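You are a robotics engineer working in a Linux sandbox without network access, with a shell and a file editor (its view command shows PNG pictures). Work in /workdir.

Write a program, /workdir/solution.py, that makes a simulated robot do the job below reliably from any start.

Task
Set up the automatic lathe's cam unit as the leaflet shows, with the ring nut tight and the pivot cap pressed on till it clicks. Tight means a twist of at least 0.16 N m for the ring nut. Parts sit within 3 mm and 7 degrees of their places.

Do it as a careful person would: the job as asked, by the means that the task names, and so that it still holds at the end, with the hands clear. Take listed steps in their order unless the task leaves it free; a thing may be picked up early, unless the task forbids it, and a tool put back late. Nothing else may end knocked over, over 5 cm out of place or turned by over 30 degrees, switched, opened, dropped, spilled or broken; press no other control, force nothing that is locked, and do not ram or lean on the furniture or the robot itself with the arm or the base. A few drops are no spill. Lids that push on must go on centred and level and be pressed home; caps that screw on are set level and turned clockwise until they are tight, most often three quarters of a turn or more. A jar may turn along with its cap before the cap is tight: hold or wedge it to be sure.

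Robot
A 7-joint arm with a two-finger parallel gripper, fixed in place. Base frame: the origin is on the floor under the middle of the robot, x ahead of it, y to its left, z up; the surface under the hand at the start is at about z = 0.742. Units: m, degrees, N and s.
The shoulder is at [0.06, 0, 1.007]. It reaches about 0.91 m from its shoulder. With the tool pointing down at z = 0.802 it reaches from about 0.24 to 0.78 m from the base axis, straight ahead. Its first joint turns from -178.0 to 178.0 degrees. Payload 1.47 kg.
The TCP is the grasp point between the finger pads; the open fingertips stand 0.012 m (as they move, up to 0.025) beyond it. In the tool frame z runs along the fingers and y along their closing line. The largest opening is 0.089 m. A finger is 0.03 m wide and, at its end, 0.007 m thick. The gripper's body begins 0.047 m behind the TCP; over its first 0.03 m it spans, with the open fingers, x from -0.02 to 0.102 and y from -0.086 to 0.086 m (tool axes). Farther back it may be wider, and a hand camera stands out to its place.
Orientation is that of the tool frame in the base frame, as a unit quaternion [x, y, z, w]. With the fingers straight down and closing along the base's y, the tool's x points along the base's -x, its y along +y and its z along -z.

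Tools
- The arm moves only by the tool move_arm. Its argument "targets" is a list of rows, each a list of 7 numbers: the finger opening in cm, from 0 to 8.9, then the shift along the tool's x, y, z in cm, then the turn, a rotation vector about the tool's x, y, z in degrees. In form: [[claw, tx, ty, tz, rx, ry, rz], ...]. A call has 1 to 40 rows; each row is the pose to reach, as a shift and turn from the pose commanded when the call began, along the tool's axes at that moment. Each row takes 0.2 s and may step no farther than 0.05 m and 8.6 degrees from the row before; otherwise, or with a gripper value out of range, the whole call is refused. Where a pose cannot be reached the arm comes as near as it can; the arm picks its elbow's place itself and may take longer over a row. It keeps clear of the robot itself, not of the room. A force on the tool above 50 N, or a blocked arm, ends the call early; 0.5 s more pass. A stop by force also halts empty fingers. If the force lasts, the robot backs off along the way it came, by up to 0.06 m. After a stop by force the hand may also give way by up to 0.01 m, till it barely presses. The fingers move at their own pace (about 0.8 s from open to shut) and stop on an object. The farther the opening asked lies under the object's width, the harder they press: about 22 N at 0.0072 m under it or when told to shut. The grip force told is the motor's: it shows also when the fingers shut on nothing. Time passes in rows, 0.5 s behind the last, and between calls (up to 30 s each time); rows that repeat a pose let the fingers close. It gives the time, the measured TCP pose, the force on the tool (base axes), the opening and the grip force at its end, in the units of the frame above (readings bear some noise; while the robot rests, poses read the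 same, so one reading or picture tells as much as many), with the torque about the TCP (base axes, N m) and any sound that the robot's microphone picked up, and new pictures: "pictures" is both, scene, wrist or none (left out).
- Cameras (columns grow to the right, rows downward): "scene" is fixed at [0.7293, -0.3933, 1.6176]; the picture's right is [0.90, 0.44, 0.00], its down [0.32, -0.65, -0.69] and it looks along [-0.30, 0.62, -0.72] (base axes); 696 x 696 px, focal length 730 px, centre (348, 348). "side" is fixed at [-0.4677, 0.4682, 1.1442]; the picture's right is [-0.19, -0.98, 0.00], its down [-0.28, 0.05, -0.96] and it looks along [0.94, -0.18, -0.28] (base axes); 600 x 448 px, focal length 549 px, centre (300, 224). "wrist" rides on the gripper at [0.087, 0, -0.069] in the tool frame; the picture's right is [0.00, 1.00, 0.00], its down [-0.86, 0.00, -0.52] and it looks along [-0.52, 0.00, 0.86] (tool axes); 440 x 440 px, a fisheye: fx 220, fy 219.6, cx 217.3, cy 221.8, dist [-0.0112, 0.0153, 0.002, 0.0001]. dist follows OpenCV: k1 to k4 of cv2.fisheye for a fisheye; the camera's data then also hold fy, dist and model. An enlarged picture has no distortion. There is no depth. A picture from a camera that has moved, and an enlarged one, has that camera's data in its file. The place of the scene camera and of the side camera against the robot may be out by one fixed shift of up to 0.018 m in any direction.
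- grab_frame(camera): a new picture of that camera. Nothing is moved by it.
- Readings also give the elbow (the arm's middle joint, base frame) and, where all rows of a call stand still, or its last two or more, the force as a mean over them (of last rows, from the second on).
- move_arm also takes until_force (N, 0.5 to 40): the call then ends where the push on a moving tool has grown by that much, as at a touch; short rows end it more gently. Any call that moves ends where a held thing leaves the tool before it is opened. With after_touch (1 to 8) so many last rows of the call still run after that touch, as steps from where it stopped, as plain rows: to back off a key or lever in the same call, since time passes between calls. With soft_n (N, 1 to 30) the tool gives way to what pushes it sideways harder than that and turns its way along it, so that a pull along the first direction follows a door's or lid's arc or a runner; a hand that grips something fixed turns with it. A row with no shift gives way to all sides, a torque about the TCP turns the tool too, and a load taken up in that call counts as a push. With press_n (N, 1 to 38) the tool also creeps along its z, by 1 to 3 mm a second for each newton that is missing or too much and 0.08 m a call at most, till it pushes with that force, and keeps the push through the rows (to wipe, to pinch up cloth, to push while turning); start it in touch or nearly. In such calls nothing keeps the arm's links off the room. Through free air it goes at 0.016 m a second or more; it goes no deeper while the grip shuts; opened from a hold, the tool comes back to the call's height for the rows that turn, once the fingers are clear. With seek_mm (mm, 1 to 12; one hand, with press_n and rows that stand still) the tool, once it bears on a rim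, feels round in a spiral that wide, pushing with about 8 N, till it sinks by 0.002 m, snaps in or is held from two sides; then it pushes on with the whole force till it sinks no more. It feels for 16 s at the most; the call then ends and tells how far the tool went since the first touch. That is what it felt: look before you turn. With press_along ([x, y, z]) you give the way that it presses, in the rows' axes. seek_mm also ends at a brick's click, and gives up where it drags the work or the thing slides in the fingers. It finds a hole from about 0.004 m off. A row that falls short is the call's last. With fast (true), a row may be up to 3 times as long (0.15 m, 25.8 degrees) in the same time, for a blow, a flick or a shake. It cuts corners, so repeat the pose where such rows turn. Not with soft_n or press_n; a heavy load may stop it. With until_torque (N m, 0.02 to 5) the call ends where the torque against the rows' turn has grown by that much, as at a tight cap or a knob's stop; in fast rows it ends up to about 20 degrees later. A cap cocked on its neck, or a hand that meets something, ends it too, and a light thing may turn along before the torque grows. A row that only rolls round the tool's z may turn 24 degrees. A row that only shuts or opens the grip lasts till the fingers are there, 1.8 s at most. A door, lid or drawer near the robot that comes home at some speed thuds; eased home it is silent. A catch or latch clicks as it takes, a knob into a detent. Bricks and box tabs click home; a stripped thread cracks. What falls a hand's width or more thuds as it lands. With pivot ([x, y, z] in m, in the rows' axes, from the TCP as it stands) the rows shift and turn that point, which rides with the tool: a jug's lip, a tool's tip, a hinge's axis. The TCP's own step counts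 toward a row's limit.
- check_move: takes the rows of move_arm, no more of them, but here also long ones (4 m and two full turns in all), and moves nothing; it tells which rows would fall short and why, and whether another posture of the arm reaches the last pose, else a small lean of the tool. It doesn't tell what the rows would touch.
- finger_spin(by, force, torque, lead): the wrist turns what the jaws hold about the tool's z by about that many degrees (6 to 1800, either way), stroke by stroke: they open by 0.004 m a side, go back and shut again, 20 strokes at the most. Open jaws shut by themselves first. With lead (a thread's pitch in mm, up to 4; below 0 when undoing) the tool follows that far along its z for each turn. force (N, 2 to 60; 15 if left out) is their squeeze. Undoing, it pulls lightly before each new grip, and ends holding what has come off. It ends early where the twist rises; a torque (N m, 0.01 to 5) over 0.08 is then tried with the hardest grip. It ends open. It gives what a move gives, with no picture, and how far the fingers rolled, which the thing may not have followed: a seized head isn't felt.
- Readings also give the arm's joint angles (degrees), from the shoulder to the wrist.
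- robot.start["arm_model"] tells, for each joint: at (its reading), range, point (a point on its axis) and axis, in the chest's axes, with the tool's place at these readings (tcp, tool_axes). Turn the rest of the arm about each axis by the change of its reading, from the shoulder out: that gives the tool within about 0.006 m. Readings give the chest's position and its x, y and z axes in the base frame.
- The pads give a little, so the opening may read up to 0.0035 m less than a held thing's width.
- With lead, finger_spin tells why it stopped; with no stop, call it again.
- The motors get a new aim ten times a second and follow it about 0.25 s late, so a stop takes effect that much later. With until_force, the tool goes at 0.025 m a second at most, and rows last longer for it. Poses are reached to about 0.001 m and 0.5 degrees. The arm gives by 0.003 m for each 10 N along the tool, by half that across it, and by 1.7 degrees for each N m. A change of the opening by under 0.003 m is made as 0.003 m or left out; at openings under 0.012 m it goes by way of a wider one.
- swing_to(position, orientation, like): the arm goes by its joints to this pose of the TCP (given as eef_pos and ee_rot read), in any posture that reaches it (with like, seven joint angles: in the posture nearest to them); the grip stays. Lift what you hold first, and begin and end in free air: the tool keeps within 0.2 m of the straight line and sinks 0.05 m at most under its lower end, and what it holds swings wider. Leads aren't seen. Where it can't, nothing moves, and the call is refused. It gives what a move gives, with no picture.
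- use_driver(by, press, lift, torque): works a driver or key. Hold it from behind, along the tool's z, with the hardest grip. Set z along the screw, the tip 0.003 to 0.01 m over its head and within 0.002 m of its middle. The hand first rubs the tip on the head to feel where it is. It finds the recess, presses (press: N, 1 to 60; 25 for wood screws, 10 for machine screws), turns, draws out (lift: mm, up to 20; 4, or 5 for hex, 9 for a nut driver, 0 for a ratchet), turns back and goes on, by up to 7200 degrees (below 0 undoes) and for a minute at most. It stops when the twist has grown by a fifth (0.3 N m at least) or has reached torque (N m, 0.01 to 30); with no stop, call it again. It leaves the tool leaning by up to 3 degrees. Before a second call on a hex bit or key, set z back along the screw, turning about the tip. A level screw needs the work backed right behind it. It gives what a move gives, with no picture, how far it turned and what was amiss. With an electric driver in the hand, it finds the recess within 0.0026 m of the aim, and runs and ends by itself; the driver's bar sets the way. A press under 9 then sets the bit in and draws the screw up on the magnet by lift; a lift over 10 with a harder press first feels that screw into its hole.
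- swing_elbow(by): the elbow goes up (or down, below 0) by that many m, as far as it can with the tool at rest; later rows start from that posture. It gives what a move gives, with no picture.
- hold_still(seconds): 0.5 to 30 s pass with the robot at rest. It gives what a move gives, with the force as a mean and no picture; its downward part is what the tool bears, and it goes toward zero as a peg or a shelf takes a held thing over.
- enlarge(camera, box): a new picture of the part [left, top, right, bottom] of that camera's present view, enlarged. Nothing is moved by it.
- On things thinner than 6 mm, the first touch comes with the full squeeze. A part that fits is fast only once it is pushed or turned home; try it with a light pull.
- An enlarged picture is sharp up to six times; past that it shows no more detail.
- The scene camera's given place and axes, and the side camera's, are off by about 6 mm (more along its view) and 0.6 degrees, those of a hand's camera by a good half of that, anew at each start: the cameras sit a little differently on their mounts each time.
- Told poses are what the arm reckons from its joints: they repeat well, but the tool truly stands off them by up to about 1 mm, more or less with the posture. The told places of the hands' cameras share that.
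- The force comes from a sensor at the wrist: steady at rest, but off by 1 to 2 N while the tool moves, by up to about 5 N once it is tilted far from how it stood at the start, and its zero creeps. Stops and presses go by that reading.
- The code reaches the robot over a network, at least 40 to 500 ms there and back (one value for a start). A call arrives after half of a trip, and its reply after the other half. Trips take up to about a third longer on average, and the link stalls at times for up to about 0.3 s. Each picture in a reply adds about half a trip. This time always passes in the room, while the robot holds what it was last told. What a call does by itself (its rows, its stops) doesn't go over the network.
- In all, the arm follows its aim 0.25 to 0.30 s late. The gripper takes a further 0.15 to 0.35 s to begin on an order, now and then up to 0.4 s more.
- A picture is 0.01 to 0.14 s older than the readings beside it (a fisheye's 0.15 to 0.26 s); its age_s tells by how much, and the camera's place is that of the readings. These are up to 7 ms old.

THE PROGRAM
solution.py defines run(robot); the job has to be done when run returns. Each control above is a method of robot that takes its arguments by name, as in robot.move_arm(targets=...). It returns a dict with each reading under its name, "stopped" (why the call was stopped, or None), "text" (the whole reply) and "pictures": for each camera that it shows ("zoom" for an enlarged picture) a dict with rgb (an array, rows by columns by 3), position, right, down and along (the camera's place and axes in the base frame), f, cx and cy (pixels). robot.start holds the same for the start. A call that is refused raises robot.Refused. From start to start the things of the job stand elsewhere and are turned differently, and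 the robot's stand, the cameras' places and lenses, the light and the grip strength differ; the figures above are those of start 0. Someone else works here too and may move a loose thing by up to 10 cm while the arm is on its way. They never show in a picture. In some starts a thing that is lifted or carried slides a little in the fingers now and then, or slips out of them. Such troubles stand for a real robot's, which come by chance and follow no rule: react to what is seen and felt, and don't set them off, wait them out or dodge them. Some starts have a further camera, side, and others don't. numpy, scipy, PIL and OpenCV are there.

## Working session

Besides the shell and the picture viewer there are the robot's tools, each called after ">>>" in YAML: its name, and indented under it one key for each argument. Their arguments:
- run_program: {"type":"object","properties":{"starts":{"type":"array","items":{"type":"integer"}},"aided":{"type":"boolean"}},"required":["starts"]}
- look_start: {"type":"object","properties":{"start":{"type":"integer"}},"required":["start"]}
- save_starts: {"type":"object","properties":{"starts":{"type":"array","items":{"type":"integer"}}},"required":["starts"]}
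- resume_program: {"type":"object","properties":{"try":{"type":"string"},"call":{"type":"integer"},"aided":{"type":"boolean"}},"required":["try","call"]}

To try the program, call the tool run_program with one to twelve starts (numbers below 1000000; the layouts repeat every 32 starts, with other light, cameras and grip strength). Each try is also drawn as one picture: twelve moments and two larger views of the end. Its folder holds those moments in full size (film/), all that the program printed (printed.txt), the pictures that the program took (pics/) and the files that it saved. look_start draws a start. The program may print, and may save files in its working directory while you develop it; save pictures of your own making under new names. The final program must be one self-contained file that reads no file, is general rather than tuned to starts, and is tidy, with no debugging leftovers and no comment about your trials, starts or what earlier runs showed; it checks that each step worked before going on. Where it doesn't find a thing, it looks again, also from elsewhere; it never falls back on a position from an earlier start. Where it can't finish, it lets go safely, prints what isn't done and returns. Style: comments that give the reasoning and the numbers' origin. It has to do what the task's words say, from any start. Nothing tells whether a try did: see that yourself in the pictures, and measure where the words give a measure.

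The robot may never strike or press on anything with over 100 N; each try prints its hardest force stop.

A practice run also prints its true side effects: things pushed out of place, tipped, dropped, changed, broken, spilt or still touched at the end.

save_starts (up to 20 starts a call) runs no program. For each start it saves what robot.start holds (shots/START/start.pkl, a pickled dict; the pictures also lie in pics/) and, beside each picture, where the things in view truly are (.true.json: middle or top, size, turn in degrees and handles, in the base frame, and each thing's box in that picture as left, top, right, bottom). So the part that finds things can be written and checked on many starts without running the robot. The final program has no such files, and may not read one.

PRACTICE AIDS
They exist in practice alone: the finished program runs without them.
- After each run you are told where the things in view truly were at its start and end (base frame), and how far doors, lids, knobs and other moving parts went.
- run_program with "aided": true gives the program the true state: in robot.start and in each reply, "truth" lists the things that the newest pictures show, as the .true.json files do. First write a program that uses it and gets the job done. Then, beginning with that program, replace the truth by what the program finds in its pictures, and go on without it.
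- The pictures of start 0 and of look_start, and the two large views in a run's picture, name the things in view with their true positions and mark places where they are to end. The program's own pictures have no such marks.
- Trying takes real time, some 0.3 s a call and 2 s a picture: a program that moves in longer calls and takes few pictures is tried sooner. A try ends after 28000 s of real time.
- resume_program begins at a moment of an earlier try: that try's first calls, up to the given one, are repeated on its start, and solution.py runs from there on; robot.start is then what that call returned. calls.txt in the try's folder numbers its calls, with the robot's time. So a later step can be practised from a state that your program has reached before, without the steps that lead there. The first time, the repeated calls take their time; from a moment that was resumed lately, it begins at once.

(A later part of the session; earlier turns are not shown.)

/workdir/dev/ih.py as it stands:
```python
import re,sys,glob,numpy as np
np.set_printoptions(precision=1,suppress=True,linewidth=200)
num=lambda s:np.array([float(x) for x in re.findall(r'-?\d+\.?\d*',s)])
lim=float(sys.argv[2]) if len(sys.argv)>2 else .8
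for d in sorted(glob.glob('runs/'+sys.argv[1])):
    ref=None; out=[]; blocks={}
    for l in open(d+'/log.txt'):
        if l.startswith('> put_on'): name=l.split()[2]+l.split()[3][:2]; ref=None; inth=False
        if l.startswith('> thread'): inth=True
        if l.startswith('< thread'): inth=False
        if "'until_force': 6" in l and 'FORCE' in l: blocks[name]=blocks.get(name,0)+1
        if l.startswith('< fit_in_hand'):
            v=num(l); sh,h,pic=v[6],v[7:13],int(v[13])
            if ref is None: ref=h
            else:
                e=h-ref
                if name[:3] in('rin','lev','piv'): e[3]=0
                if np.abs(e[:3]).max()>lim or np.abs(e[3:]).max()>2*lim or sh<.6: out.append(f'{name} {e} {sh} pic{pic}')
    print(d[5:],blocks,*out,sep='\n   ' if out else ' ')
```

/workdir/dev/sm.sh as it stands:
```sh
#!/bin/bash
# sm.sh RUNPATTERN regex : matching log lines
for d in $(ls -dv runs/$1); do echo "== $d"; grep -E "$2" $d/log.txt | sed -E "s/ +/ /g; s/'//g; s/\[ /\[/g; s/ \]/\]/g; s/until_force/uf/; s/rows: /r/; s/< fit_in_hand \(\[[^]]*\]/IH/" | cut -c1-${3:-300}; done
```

>>> run_program:
  starts: [1,3,8,11,12,13,14,15]
  aided: true

```text
start 1: the program ran to its end; ended at 861 s after 436 calls; force stops 0; side effects: none; picture: runs/015_start1/film.png
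truly, at the start (base frame, m): worm wheel middle [0.297, 0.602, 0.746], turned -32.0 degrees; red plate cam middle [0.197, 0.718, 0.745], turned 94.0 degrees; yellow plate cam middle [0.206, 0.515, 0.745], turned 52.0 degrees; blue plate cam middle [0.251, 0.365, 0.745], turned 94.0 degrees; lever spacer middle [0.516, 0.293, 0.746], turned -83.0 degrees; follower lever middle [0.674, 0.32, 0.745], turned -171.0 degrees; follower lever middle [0.384, 0.332, 0.745], turned 153.0 degrees; follower lever middle [0.601, 0.449, 0.745], turned -39.0 degrees; ring nut middle [0.462, 0.166, 0.745], turned 17.0 degrees; pivot cap middle [0.649, 0.204, 0.746], turned -99.0 degrees; leaflet middle [0.741, 0.56, 0.874], turned -35.0 degrees
truly, at the end (base frame, m): worm wheel middle [0.459, 0.462, 0.765], turned -47.0 degrees; red plate cam middle [0.457, 0.471, 0.782], turned -46.0 degrees; yellow plate cam middle [0.464, 0.467, 0.797], turned -46.0 degrees; blue plate cam middle [0.46, 0.464, 0.813], turned -46.0 degrees; lever spacer middle [0.472, 0.404, 0.765], turned 127.0 degrees; follower lever middle [0.468, 0.409, 0.813], turned -47.0 degrees; follower lever middle [0.468, 0.409, 0.782], turned -46.0 degrees; follower lever middle [0.467, 0.409, 0.797], turned -47.0 degrees; ring nut middle [0.459, 0.463, 0.829], turned 85.0 degrees; pivot cap middle [0.473, 0.403, 0.83], turned -77.0 degrees; leaflet middle [0.741, 0.56, 0.874], turned -35.0 degrees
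red cam: it is no longer where it was
follower lever: it is not in the fingers

start 3: the program ran to its end; ended at 813 s after 578 calls; force stops 0; side effects: none; picture: runs/015_start3/film.png
truly, at the start (base frame, m): worm wheel middle [0.594, 0.528, 0.757], turned -145.0 degrees; red plate cam middle [0.405, 0.617, 0.756], turned -124.0 degrees; yellow plate cam middle [0.195, 0.696, 0.756], turned -107.0 degrees; blue plate cam middle [0.21, 0.478, 0.756], turned -26.0 degrees; lever spacer middle [0.659, 0.293, 0.757], turned 54.0 degrees; follower lever middle [0.723, 0.427, 0.756], turned -39.0 degrees; follower lever middle [0.508, 0.315, 0.756], turned -84.0 degrees; follower lever middle [0.655, 0.366, 0.756], turned -118.0 degrees; ring nut middle [0.612, 0.444, 0.756], turned -12.0 degrees; pivot cap middle [0.382, 0.383, 0.757], turned -136.0 degrees
truly, at the end (base frame, m): worm wheel middle [0.462, 0.533, 0.776], turned -43.0 degrees; red plate cam middle [0.459, 0.542, 0.793], turned -43.0 degrees; yellow plate cam middle [0.467, 0.538, 0.808], turned -43.0 degrees; blue plate cam middle [0.463, 0.535, 0.824], turned -43.0 degrees; lever spacer middle [0.659, 0.293, 0.757], turned 54.0 degrees; follower lever middle [0.723, 0.427, 0.756], turned -39.0 degrees; follower lever middle [0.508, 0.315, 0.756], turned -84.0 degrees; follower lever middle [0.655, 0.366, 0.756], turned -118.0 degrees; ring nut middle [0.377, 0.466, 0.756], turned -26.0 degrees; pivot cap middle [0.382, 0.383, 0.757], turned -136.0 degrees; leaflet middle [0.717, 0.632, 0.873], turned -44.0 degrees
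ring nut: it is not in the fingers
ring nut: it is not in the fingers
ring nut: it is no longer where it was
ring nut: it is not in the fingers
FAILURE ring nut

start 8: the program ran to its end; ended at 896 s after 533 calls; force stops 0; side effects: none; picture: runs/015_start8/film.png
truly, at the start (base frame, m): worm wheel middle [0.638, 0.412, 0.757], turned 16.0 degrees; red plate cam middle [0.698, 0.27, 0.756], turned 110.0 degrees; yellow plate cam middle [0.54, 0.114, 0.756], turned 23.0 degrees; blue plate cam middle [0.458, 0.443, 0.756], turned 97.0 degrees; lever spacer middle [0.785, 0.155, 0.757], turned -157.0 degrees; follower lever middle [0.566, -0.048, 0.756], turned -27.0 degrees; follower lever middle [0.75, 0.015, 0.756], turned 106.0 degrees; follower lever middle [0.707, -0.159, 0.756], turned 125.0 degrees; ring nut middle [0.725, 0.192, 0.756], turned 80.0 degrees; pivot cap middle [0.484, -0.085, 0.758], turned 55.0 degrees
truly, at the end (base frame, m): worm wheel middle [0.644, 0.187, 0.776], turned -84.0 degrees; red plate cam middle [0.647, 0.195, 0.792], turned -84.0 degrees; yellow plate cam middle [0.65, 0.187, 0.807], turned -84.0 degrees; blue plate cam middle [0.645, 0.188, 0.822], turned -84.0 degrees; lever spacer middle [0.619, 0.134, 0.776], turned 120.0 degrees; follower lever middle [0.618, 0.141, 0.792], turned -84.0 degrees; follower lever middle [0.707, 0.0, 0.758], turned 82.0 degrees; follower lever middle [0.618, 0.141, 0.807], turned -84.0 degrees; ring nut middle [0.643, 0.187, 0.838], turned -88.0 degrees; pivot cap middle [0.484, -0.085, 0.758], turned 55.0 degrees; leaflet middle [0.924, 0.188, 0.887], turned -85.0 degrees
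blue cam: it is not in the fingers
blue cam: it is not in the fingers
lever spacer: it is not in the fingers
follower lever: it is not in the fingers
FAILURE the follower lever is nowhere to be seen

start 11: the program ran to its end; ended at 701 s after 417 calls; force stops 0; side effects: none; picture: runs/015_start11/film.png
truly, at the start (base frame, m): worm wheel middle [0.321, 0.345, 0.757], turned 49.0 degrees; red plate cam middle [0.268, 0.527, 0.756], turned -153.0 degrees; yellow plate cam middle [0.153, 0.697, 0.756], turned -74.0 degrees; blue plate cam middle [0.367, 0.578, 0.756], turned 66.0 degrees; lever spacer middle [0.21, 0.421, 0.757], turned -93.0 degrees; follower lever middle [0.608, 0.202, 0.756], turned 30.0 degrees; follower lever middle [0.665, 0.31, 0.756], turned -165.0 degrees; follower lever middle [0.402, 0.308, 0.756], turned -166.0 degrees; ring nut middle [0.386, 0.669, 0.756], turned 146.0 degrees; pivot cap middle [0.322, 0.436, 0.758], turned -11.0 degrees
truly, at the end (base frame, m): worm wheel middle [0.459, 0.456, 0.776], turned -35.0 degrees; red plate cam middle [0.456, 0.465, 0.792], turned -39.0 degrees; yellow plate cam middle [0.464, 0.461, 0.808], turned -40.0 degrees; blue plate cam middle [0.46, 0.458, 0.823], turned -39.0 degrees; lever spacer middle [0.48, 0.4, 0.776], turned 137.0 degrees; follower lever middle [0.474, 0.405, 0.808], turned -40.0 degrees; follower lever middle [0.474, 0.405, 0.823], turned -39.0 degrees; follower lever middle [0.474, 0.405, 0.792], turned -40.0 degrees; ring nut middle [0.459, 0.457, 0.839], turned -18.0 degrees; pivot cap middle [0.48, 0.4, 0.84], turned -28.0 degrees; leaflet middle [0.661, 0.651, 0.874], turned -50.0 degrees
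follower lever: it is no longer where it was

start 12: the program ran to its end; ended at 870 s after 429 calls; force stops 0; side effects: none; picture: runs/015_start12/film.png
truly, at the start (base frame, m): worm wheel middle [0.383, 0.573, 0.747], turned -4.0 degrees; red plate cam middle [0.285, 0.343, 0.746], turned -89.0 degrees; yellow plate cam middle [0.242, 0.679, 0.746], turned -31.0 degrees; blue plate cam middle [0.254, 0.44, 0.746], turned -7.0 degrees; lever spacer middle [0.463, 0.34, 0.747], turned -72.0 degrees; follower lever middle [0.484, 0.144, 0.746], turned 141.0 degrees; follower lever middle [0.53, 0.22, 0.746], turned 97.0 degrees; follower lever middle [0.39, 0.237, 0.746], turned 0.0 degrees; ring nut middle [0.053, 0.542, 0.746], turned 130.0 degrees; pivot cap middle [0.522, 0.339, 0.748], turned 101.0 degrees; leaflet middle [0.646, 0.614, 0.879], turned -49.0 degrees
truly, at the end (base frame, m): worm wheel middle [0.389, 0.468, 0.766], turned -47.0 degrees; red plate cam middle [0.387, 0.476, 0.782], turned -47.0 degrees; yellow plate cam middle [0.394, 0.472, 0.797], turned -47.0 degrees; blue plate cam middle [0.39, 0.47, 0.812], turned -47.0 degrees; lever spacer middle [0.402, 0.411, 0.766], turned -131.0 degrees; follower lever middle [0.397, 0.416, 0.812], turned -47.0 degrees; follower lever middle [0.397, 0.416, 0.797], turned -47.0 degrees; follower lever middle [0.396, 0.416, 0.782], turned -47.0 degrees; ring nut middle [0.389, 0.468, 0.828], turned -1.0 degrees; pivot cap middle [0.402, 0.41, 0.829], turned 116.0 degrees; leaflet middle [0.646, 0.614, 0.879], turned -49.0 degrees
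follower lever: it is not in the fingers

start 13: the program ran to its end; ended at 25 s after 19 calls; force stops 0; side effects: none; picture: runs/015_start13/film.png
truly, at the start (base frame, m): worm wheel middle [0.372, 0.563, 0.746], turned -2.0 degrees; red plate cam middle [0.248, 0.518, 0.745], turned 86.0 degrees; yellow plate cam middle [0.213, 0.407, 0.745], turned 109.0 degrees; blue plate cam middle [0.111, 0.605, 0.745], turned 2.0 degrees; lever spacer middle [0.395, 0.271, 0.746], turned -8.0 degrees; follower lever middle [0.404, 0.329, 0.745], turned -47.0 degrees; follower lever middle [0.496, 0.14, 0.745], turned 131.0 degrees; follower lever middle [0.587, 0.327, 0.745], turned -116.0 degrees; ring nut middle [0.286, 0.707, 0.745], turned 17.0 degrees; pivot cap middle [0.513, 0.197, 0.746], turned 7.0 degrees; leaflet middle [0.574, 0.695, 0.864], turned -27.0 degrees
truly, at the end (base frame, m): worm wheel middle [0.372, 0.563, 0.746], turned -2.0 degrees; red plate cam middle [0.248, 0.518, 0.745], turned 86.0 degrees; yellow plate cam middle [0.213, 0.407, 0.745], turned 109.0 degrees; blue plate cam middle [0.111, 0.605, 0.745], turned 2.0 degrees; lever spacer middle [0.395, 0.271, 0.746], turned -8.0 degrees; follower lever middle [0.404, 0.329, 0.745], turned -47.0 degrees; follower lever middle [0.496, 0.14, 0.745], turned 131.0 degrees; follower lever middle [0.587, 0.327, 0.745], turned -116.0 degrees; ring nut middle [0.286, 0.707, 0.745], turned 17.0 degrees; pivot cap middle [0.513, 0.197, 0.746], turned 7.0 degrees
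FAILURE the cam unit is nowhere to be seen

start 14: the program ran to its end; ended at 1199 s after 582 calls; force stops 0; side effects: none; picture: runs/015_start14/film.png
truly, at the start (base frame, m): worm wheel middle [0.134, 0.391, 0.757], turned 105.0 degrees; red plate cam middle [0.264, 0.349, 0.756], turned 135.0 degrees; yellow plate cam middle [0.125, 0.792, 0.756], turned -57.0 degrees; blue plate cam middle [0.09, 0.552, 0.756], turned 149.0 degrees; lever spacer middle [0.286, 0.59, 0.757], turned 42.0 degrees; follower lever middle [0.264, 0.248, 0.756], turned 141.0 degrees; follower lever middle [0.628, 0.406, 0.756], turned -19.0 degrees; follower lever middle [0.491, 0.305, 0.756], turned 11.0 degrees; ring nut middle [0.357, 0.185, 0.756], turned -34.0 degrees; pivot cap middle [0.471, 0.448, 0.758], turned 128.0 degrees
truly, at the end (base frame, m): worm wheel middle [0.322, 0.475, 0.777], turned -41.0 degrees; red plate cam middle [0.32, 0.482, 0.793], turned -41.0 degrees; yellow plate cam middle [0.327, 0.479, 0.808], turned -41.0 degrees; blue plate cam middle [0.323, 0.476, 0.823], turned -42.0 degrees; lever spacer middle [0.341, 0.417, 0.777], turned -108.0 degrees; follower lever middle [0.335, 0.422, 0.793], turned -41.0 degrees; follower lever middle [0.335, 0.422, 0.823], turned -41.0 degrees; follower lever middle [0.335, 0.422, 0.808], turned -41.0 degrees; ring nut middle [0.322, 0.474, 0.839], turned -61.0 degrees; pivot cap middle [0.341, 0.417, 0.841], turned 144.0 degrees; leaflet middle [0.459, 0.713, 0.875], turned -29.0 degrees
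worm wheel: it is not in the fingers
blue cam: it is not in the fingers
lever spacer: it is no longer where it was

start 15: the program ran to its end; ended at 1047 s after 501 calls; force stops 0; side effects: none; picture: runs/015_start15/film.png
truly, at the start (base frame, m): worm wheel middle [0.42, 0.556, 0.749], turned 152.0 degrees; red plate cam middle [0.438, 0.674, 0.748], turned -73.0 degrees; yellow plate cam middle [0.325, 0.481, 0.748], turned -71.0 degrees; blue plate cam middle [0.24, 0.541, 0.748], turned 135.0 degrees; lever spacer middle [0.539, 0.345, 0.749], turned -18.0 degrees; follower lever middle [0.474, 0.236, 0.748], turned -43.0 degrees; follower lever middle [0.562, 0.217, 0.748], turned -62.0 degrees; follower lever middle [0.738, 0.329, 0.748], turned -177.0 degrees; ring nut middle [0.328, 0.381, 0.748], turned -30.0 degrees; pivot cap middle [0.387, 0.36, 0.75], turned -175.0 degrees
truly, at the end (base frame, m): worm wheel middle [0.483, 0.49, 0.769], turned -50.0 degrees; red plate cam middle [0.482, 0.499, 0.786], turned -50.0 degrees; yellow plate cam middle [0.489, 0.494, 0.801], turned -50.0 degrees; blue plate cam middle [0.484, 0.492, 0.817], turned -50.0 degrees; lever spacer middle [0.493, 0.43, 0.769], turned -70.0 degrees; follower lever middle [0.488, 0.435, 0.786], turned -50.0 degrees; follower lever middle [0.488, 0.436, 0.801], turned -50.0 degrees; follower lever middle [0.488, 0.436, 0.817], turned -50.0 degrees; ring nut middle [0.483, 0.49, 0.833], turned 42.0 degrees; pivot cap middle [0.493, 0.429, 0.835], turned 176.0 degrees; leaflet middle [0.677, 0.685, 0.876], turned -39.0 degrees
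red cam: it is no longer where it was
ring nut: it is not in the fingers
follower lever: it is not in the fingers
follower lever: it is not in the fingers
```

```bash
cd /workdir && dev/sm.sh '015*' 'LANDED' ; python3 dev/ih.py '015*' 1.4
```

```text
== runs/015_start1
LANDED follower lever from [142. -142. 27.] moved 45 z 8 tilt 0
== runs/015_start3
LANDED ring nut from [184. -29. 35.] moved 3 z 8 tilt 0
LANDED ring nut from [37. -49. 115.] moved 73 z 8 tilt 180
LANDED ring nut from [41. -111. 27.] moved 3 z 8 tilt 180
== runs/015_start8
LANDED blue cam from [-275. -156. 28.] moved 8 z 8 tilt 0
LANDED blue cam from [-145. -141. 27.] moved 49 z 8 tilt 0
LANDED lever spacer from [48. -73. 107.] moved 16 z 9 tilt 0
LANDED follower lever from [178. -2. 107.] moved 47 z 10 tilt 90
== runs/015_start11
== runs/015_start12
LANDED follower lever from [272. -62. 35.] moved 17 z 7 tilt 0
== runs/015_start13
== runs/015_start14
LANDED worm wheel from [-12. 23. 108.] moved 78 z 8 tilt 0
LANDED blue cam from [-120. -60. 108.] moved 6 z 7 tilt 0
== runs/015_start15
LANDED ring nut from [4. -112. 34.] moved 6 z 8 tilt 0
LANDED follower lever from [216. -20. 27.] moved 6 z 8 tilt 0
LANDED follower lever from [213. -20. 28.] moved 8 z 8 tilt 0
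015_start1 {}
015_start11
   {'wormwh': 11}
   wormwh [ 0.7  0.4 -1.  -6.2 -1.5  0.6] 0.67 pic15
   leversp [ 1.2 -0.2 -1.8  0.   0.4  0.6] 0.87 pic51
015_start12
   {}
   wormwh [-0.2 -0.3  5.3 -0.2 -0.1  0.2] 0.9 pic15
   ringnu [-2.  -0.1  1.3  0.   0.1  0.9] 1.0 pic44
   leversp [ 2.  -0.2 -2.3  0.   0.2  0.9] 0.89 pic52
   leversp [ 1.2 -0.4 -1.6  0.   0.2  0.7] 0.95 pic57
015_start13 {}
015_start14
   {'wormwh': 26, 'redca': 3, 'blueca': 1, 'ringnu': 1, 'leversp': 1}
   wormwh [-0.3 -0.5  0.6 -7.3  0.2  0.1] 0.66 pic15
   ringnu [-1.9 -0.1  1.9  0.   0.2  0.7] 1.0 pic60
   followerle [-5.4 -0.8  4.7 -0.1  1.5  1. ] 0.8 pic82
015_start15
   {}
   leversp [ 3.1  0.1 -2.6  0.   0.   0.7] 0.96 pic57
   leversp [ 1.7 -0.  -1.6  0.  -0.2  0.4] 0.91 pic62
015_start3
   {}
   wormwh [-1.2 -0.1  5.6 -2.7 -0.  -3.2] 0.94 pic18
   blueca [-3.2 -0.1  2.7 -0.3 -0.1  0.5] 1.0 pic50
   ringnu [-0.3 -0.4  3.9  0.  -0.  -0.4] 0.86 pic74
   ringnu [-0.7  0.4  4.5  0.  -0.  -0.4] 0.78 pic79
   ringnu [ 0.1  0.1  3.8  0.   0.  -0.6] 0.86 pic84
   ringnu [ 5.1 -1.5 -5.1  0.   7.   3.2] 0.62 pic89
   ringnu [-0.2 -0.3  4.3  0.   0.2  0.3] 0.78 pic94
   ringnu [-0.2  0.2  4.5  0.   0.  -0.2] 0.77 pic103
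   ringnu [ 0.4  0.   3.8  0.  -0.1 -0.5] 0.81 pic113
015_start8
   {}
   leversp [ 3.1  0.1 -2.5  0.   0.1  0.3] 0.94 pic66
   leversp [ 2.2 -0.1 -2.1  0.   0.1  0.7] 0.95 pic71
   leversp [ 1.8 -0.2 -1.4  0.  -0.1  0.5] 0.94 pic76
   followerle [  0.9   0.   -0.5 359.9  -0.3  -0. ] 0.91 pic98
```

```bash
cd /workdir && ls && wc -l src/*.py dev/* && cat src/a_head.py src/b_view.py src/c1_unit.py
```

```text
data
dev
log.txt
pics
runs
shots
solution.py
src
start0
view
   86 src/a_head.py
  149 src/b_view.py
   60 src/c1_unit.py
  116 src/c2_parts.py
  215 src/d_bench.py
  188 src/e_arm.py
  436 src/f_job.py
   28 dev/ba.py
   47 dev/collect.py
   34 dev/dimba.py
   22 dev/dims.py
   11 dev/dv.py
    6 dev/ed.py
   13 dev/exp1.py
   32 dev/exp2.py
   19 dev/ih.py
   23 dev/kin.py
    4 dev/lg.sh
   34 dev/lib0.py
   12 dev/mont.py
    5 dev/raw.py
   15 dev/sh.py
   23 dev/sl.py
    3 dev/sm.sh
   19 dev/t1.py
   13 dev/t2.py
   17 dev/t3.py
   52 dev/vis0.py
   78 dev/wrap.py
 1760 total
"""Set up the automatic lathe's cam unit as its leaflet shows.

The leaflet's order: worm wheel, red, yellow and blue cam onto the flatted shaft (white
marks over the plate's white line), ring nut, spacer onto the pivot post, three levers
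(roller at the cams, fork round the guide pin), pivot cap.

Everything is found with the hand camera. Colour blobs on the bench tell roughly where
the parts lie; wire models fitted to edges in enlarged pictures tell it to a few tenths
of a millimetre, on the bench, in the fingers and once more when they are seated.

Lengths are in mm, angles in degrees, forces in N. A pose is x, y, z, turn about the
vertical, and two small tilts (about the base frame's x and y).
"""
from dataclasses import dataclass

import cv2
import numpy as np
from scipy.ndimage import distance_transform_edt, gaussian_filter1d
from scipy.optimize import least_squares
from scipy.spatial.transform import Rotation

UP = np.array([0.0, 0.0, 1.0])
BENCH_GUESS = 742.0     # the task's figure, good to 10 mm; used only until it is measured


class Failure(Exception):
    """The job can't go on."""


class Retry(Exception):
    """This attempt at a part has failed, but a fresh one may work."""


# ---------------------------------------------------------------- geometry

def wrap(angle):
    return (angle + 180.0) % 360.0 - 180.0


def heading(v):
    return float(np.degrees(np.arctan2(v[1], v[0])))


def toward(angle):
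    return np.array([np.cos(np.radians(angle)), np.sin(np.radians(angle)), 0.0])


def apart(a, b):
    """The distance between points or poses as seen from above."""
    return np.linalg.norm(a[..., :2] - b[..., :2], axis=-1)


def turn(rotvec):
    return cv2.Rodrigues(np.radians(np.asarray(rotvec, float)))[0]


def rotvec_of(matrix):
    return Rotation.from_matrix(matrix).as_rotvec(degrees=True)


def make_pose(position, yaw):
    return np.array([*position, yaw, 0.0, 0.0])


def axes_of(pose):
    return turn([pose[4], pose[5], 0]) @ turn([0, 0, pose[3]])


def pose_from(position, axes):
    """The pose of a frame that is less than upside down."""
    hinge = np.cross(UP, axes[:, 2])
    size = np.linalg.norm(hinge)
    tilt = hinge / max(size, 1e-9) * np.degrees(np.arctan2(size, axes[2, 2]))
    return np.array([*position, heading(turn(-tilt) @ axes[:, 0]), *tilt[:2]])


def placed(points, pose, scale):
    return scale * np.asarray(points, float) @ axes_of(pose).T + pose[:3]


def tool_axes(yaw, lean=0.0):
    """Fingers down, the camera's side toward `yaw`; a lean swings the fingers that way."""
    x = toward(yaw)
    return np.column_stack([x, np.cross(-UP, x), -UP]) @ turn([0, lean, 0])


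# ---------------------------------------------------------------- pictures

class View:
    """A picture with its camera. `mount` (3 shifts, 3 turns) corrects the told place."""

    def __init__(self, picture, mount=np.zeros(6)):
        self.picture = picture
        self.rgb = picture["rgb"].astype(np.float32)
        self.size = np.array(self.rgb.shape[1::-1])
        told = np.column_stack([picture[k] for k in ("right", "down", "along")])
        self.told_axes = Rotation.from_matrix(told).as_matrix()
        self.focal = np.array([picture["f"], picture.get("fy", picture["f"])])
        # The told centre counts from the first pixel's corner, arrays from its middle.
        self.centre = np.array([picture["cx"], picture["cy"]]) - 0.5
        self.set_mount(mount)

    def set_mount(self, mount):
        self.eye = 1000 * np.asarray(self.picture["position"]) + self.told_axes @ mount[:3]
        self.axes = self.told_axes @ turn(mount[3:])

    def project(self, points):
        p = (points - self.eye) @ self.axes
        if self.picture.get("model") == "fisheye":
            r = np.maximum(np.hypot(p[..., 0], p[..., 1]), 1e-9)
            angle = np.arctan2(r, p[..., 2])
            gain = angle * np.polyval([*self.picture["dist"][::-1], 1], angle ** 2) / r
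        else:
            gain = 1 / np.maximum(p[..., 2], 1e-9)
        return p[..., :2] * gain[..., None] * self.focal + self.centre

    def shows(self, pixels, margin=3):
        return np.all((pixels > margin) & (pixels < self.size - 1 - margin), axis=-1)

    def sample(self, pixels, image=None):
        return cv2.remap(self.rgb if image is None else image, pixels.astype(np.float32), None,
                         cv2.INTER_CUBIC, borderMode=cv2.BORDER_REPLICATE)

    def pixels_per_mm(self, point):
        return self.focal[0] / ((point[:3] - self.eye) @ self.axes[:, 2])


# A wire model is an array with a row for each edge point: the point, a second point a
# little farther along the edge, and a sign: +1 or -1 where the left side (seen from
# above) is known to be the brighter or the darker one, 0 for any change of colour.

def line(a, b, count, sign=0):
    a, b = np.array(a, float), np.array(b, float)
    points = a + np.outer(np.arange(1, count + 1) / (count + 1), b - a)
    ahead = points + 0.1 * (b - a) / np.linalg.norm(b - a)
    return np.column_stack([points, ahead, np.full(count, sign)])


def arc(centre, radius, count, start=0.0, end=360.0, sign=0):
    t = np.radians(start + (end - start) * (np.arange(count) + 0.5) / count)
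    points, ahead = (centre + radius * np.column_stack([np.cos(a), np.sin(a), 0 * a])
                     for a in (t, t + 0.01))
    return np.column_stack([points, ahead, np.full(count, sign)])


def white_patch(x0, x1, y0, y1, z, counts):
    corners = [(x0, y0, z), (x1, y0, z), (x1, y1, z), (x0, y1, z), (x0, y0, z)]
    return np.vstack([line(a, b, n, 1) for a, b, n in zip(corners, corners[1:], counts)])


def drawn(view, wires, pose, scale):
    """The pixels of a wire model's points, and the normals there (to the edges' left)."""
    pixels = view.project(placed(wires[:, :3], pose, scale))
    along = view.project(placed(wires[:, 3:6], pose, scale)) - pixels
    along /= np.linalg.norm(along, axis=1, keepdims=True)
    return pixels, np.column_stack([along[:, 1], -along[:, 0]])


def contrast(slope, level, sign):
    """Edge strength from colour slopes, relative to the brightness so that edges on black
    parts count too; the 30 grey levels keep their grain from counting."""
    grey = slope.mean(-1)
    # Hue weighs threefold: sheen can make a black part as bright as the bench, but not green.
    strength = np.where(sign != 0, grey * sign, np.hypot(grey, 3 * slope.std(-1)))
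    return strength / (level.mean(-1) + 30)


def find_edges(view, wires, pose, scale, reach):
    """The best edge within `reach` pixels across each wire point: pixel, normal, strength."""
    pixels, normals = drawn(view, wires, pose, scale)
    steps = np.arange(-reach - 3, reach + 3.01, 0.25)
    across = pixels[:, None] + normals[:, None] * steps[:, None]
    along = normals[:, None, ::-1] * [1, -1]
    level = np.mean([view.sample(across + k * along) for k in (-2, -1, 0, 1, 2)], axis=0)
    slope = 4 * gaussian_filter1d(level, 3.0, axis=1, order=1)
    strength = contrast(slope, level.mean(1, keepdims=True), wires[:, 6:])
    before, here, after = strength[:, :-2], strength[:, 1:-1], strength[:, 2:]
    steps = steps[1:-1]
    peaks = (here >= before) & (here > after) & (np.abs(steps) <= reach)
    best = np.argmax(np.where(peaks, here * np.exp(-(steps / reach) ** 2), -1), axis=1)
    a, b, c = (v[np.arange(len(best)), best] for v in (before, here, after))
    found = peaks.any(1) & view.shows(pixels)
    offset = steps[best] + 0.125 * (a - c) / np.minimum(a - 2 * b + c, -1e-9)
    return pixels + normals * np.where(found, offset, 0)[:, None], normals, np.where(found, b, 0)


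def edge_errors(view, wires, pose, scale, edges):
    """Pixel distances of the wires from their edges; faint edges (grain) weigh nothing."""
    pixels, normals, strength = edges
    miss = ((view.project(placed(wires[:, :3], pose, scale)) - pixels) * normals).sum(1)
    return miss * np.clip((strength - 0.01) / 0.04, 0, 1)


def search(view, model, poses, scale, radius):
    """Of these poses, each shifted up to `radius` sideways, the one most on edges."""
    step = 0.8
    blur = max(0.5 * step * view.pixels_per_mm(poses[0]), 1.0)
    level = cv2.GaussianBlur(view.rgb, (0, 0), blur)
    slope_v, slope_u = (blur * g for g in np.gradient(level, axis=(0, 1)))
    ticks = step * np.arange(-round(radius / step), round(radius / step) + 1)
    shifts = np.array([(x, y, 0) for x in ticks for y in ticks if np.hypot(x, y) <= radius])
    best_score, best_pose = -np.inf, None
    for pose in poses:
        wires = model(view, pose)
        normals = drawn(view, wires, pose, scale)[1]
        pixels = view.project(placed(wires[:, :3], pose, scale) + shifts[:, None])
        u, v = np.moveaxis(np.clip(np.rint(pixels), 0, view.size - 1).astype(int), -1, 0)
        slope = slope_u[v, u] * normals[:, :1] + slope_v[v, u] * normals[:, 1:]
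        # Saturating makes many fair edges beat a few glaring ones.
        votes = np.tanh(contrast(slope, level[v, u], wires[:, 6]) / 0.08)
        scores = (votes * view.shows(pixels)).mean(1)
        if scores.max() > best_score:
            best_score, best_pose = scores.max(), pose + [*shifts[scores.argmax()], 0, 0, 0]
    return best_pose


def refine(view, model, pose, scale, doubt):
    """Pull a pose onto the picture's edges. `doubt` is how far each of its six figures may
    be off. Gives the pose and the share of the wires that then lie on an edge."""
    prior, per_mm = pose, view.pixels_per_mm(pose)
    for reach in np.maximum(per_mm * np.array([1.5, 1.0, 0.6, 0.4]), 1.5):
        wires = model(view, pose)
        edges = find_edges(view, wires, pose, scale, reach)

        def errors(change):
            miss = edge_errors(view, wires, prior + change * doubt, scale, edges) / (reach / 3)
            return np.concatenate([miss / np.sqrt(1 + miss ** 2), change / 2])

        pose = prior + least_squares(errors, (pose - prior) / doubt, method="lm",
                                     xtol=1e-4, ftol=1e-4).x * doubt
    pixels, _, strength = find_edges(view, wires, pose, scale, reach)
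    miss = np.linalg.norm(pixels - drawn(view, wires, pose, scale)[0], axis=1)
    return pose, float(np.mean((strength > 0.02) & (miss < 0.7 * reach)))


# ---------------------------------------------------------------- the unit

# The kit's dimensions were measured by triangulation in hand camera pictures. They all
# share one scale factor, which is measured anew from the plate's label and line.
# The unit's frame: origin on the plate's top at the shaft, x along the levers toward the
# guide pin; the white line runs along -y.
SHAFT = np.array([0.0, 0.0, 79.5])          # the three tips
POST = np.array([50.0, -29.8, 75.5])
PIN = np.array([85.1, -29.8, 60.5])
PLATE_THICKNESS = 15.3
LABEL_MIDDLE = np.array([60.2, -53.8, 0.0])
MARKINGS_MIDDLE = np.array([45.0, -42.0, 0.0])
MARKINGS = np.vstack([white_patch(27.72, 92.64, -60.8, -46.82, 0, (24, 10, 24, 10)),
                      white_patch(-1.0, 1.0, -52.0, -20.0, 0, (1, 14, 0, 14))])


def column(at, radius, top):
    return np.vstack([arc([at[0], at[1], z], radius, 12)[:, :3] for z in (0, top)])


PLATE_X, PLATE_Y = (-55.5, 129.5), (-62.5, 43.0)
BOLTS = [(x, y) for x in (-43.5, 117.5) for y in (-49.5, 30.5)]
# Point sets whose hulls cover all on the plate that isn't green.
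FITTINGS = [MARKINGS[:68, :3], MARKINGS[68:, :3], column(SHAFT, 19, 3), column(POST, 12, 3),
            column(SHAFT, 9.5, SHAFT[2]), column(POST, 5, POST[2]), column(PIN, 3, PIN[2]),
            *(column(at, 8, 6) for at in BOLTS)]


def markings(view, pose):
    return MARKINGS


def fit_markings(view, pose, scale, radius):
    """The plate's pose by one picture; a loose height stands in for the unknown scale."""
    pose = search(view, markings, [pose + [0, 0, 0, a, 0, 0] for a in (-2, 0, 2)], scale, radius)
    for _ in range(2):
        pose, share = refine(view, markings, pose, scale, np.array([15, 15, 20, 3, 0.4, 0.4]))
    return pose, share


def calibrate(sightings, scale):
    """The plate's pose, the kit's scale and the camera's mount error that together explain
    several sightings (view, pose at this scale), with the median miss in pixels."""
    edges = [find_edges(view, MARKINGS, pose, scale, 2.0) for view, pose in sightings]
    # The task gives the mount error as about 3.5 mm and 0.35 degrees. The told tool
    # positions scatter by some 0.15 mm between postures, so each view may shift that much.
    doubt = np.array([3.5] * 3 + [0.35] * 3 + [0.15] * 3 * len(sightings))

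    def misses(x):
        for (view, _), found, shift in zip(sightings, edges, x[11:].reshape(-1, 3)):
            view.set_mount(x[5:11])
            yield edge_errors(view, MARKINGS, make_pose(x[:3] + shift, x[3]), x[4], found)

    x = np.concatenate([sightings[-1][1][:4], [scale], 0 * doubt])
    for loss in ("linear", "soft_l1"):
        x = least_squares(lambda x: np.concatenate([*misses(x), 0.4 * x[5:] / doubt]), x,
                          loss=loss, f_scale=0.5, x_scale="jac").x
    return make_pose(x[:3], x[3]), x[4], x[5:11], np.median(np.abs([*misses(x)]))
```

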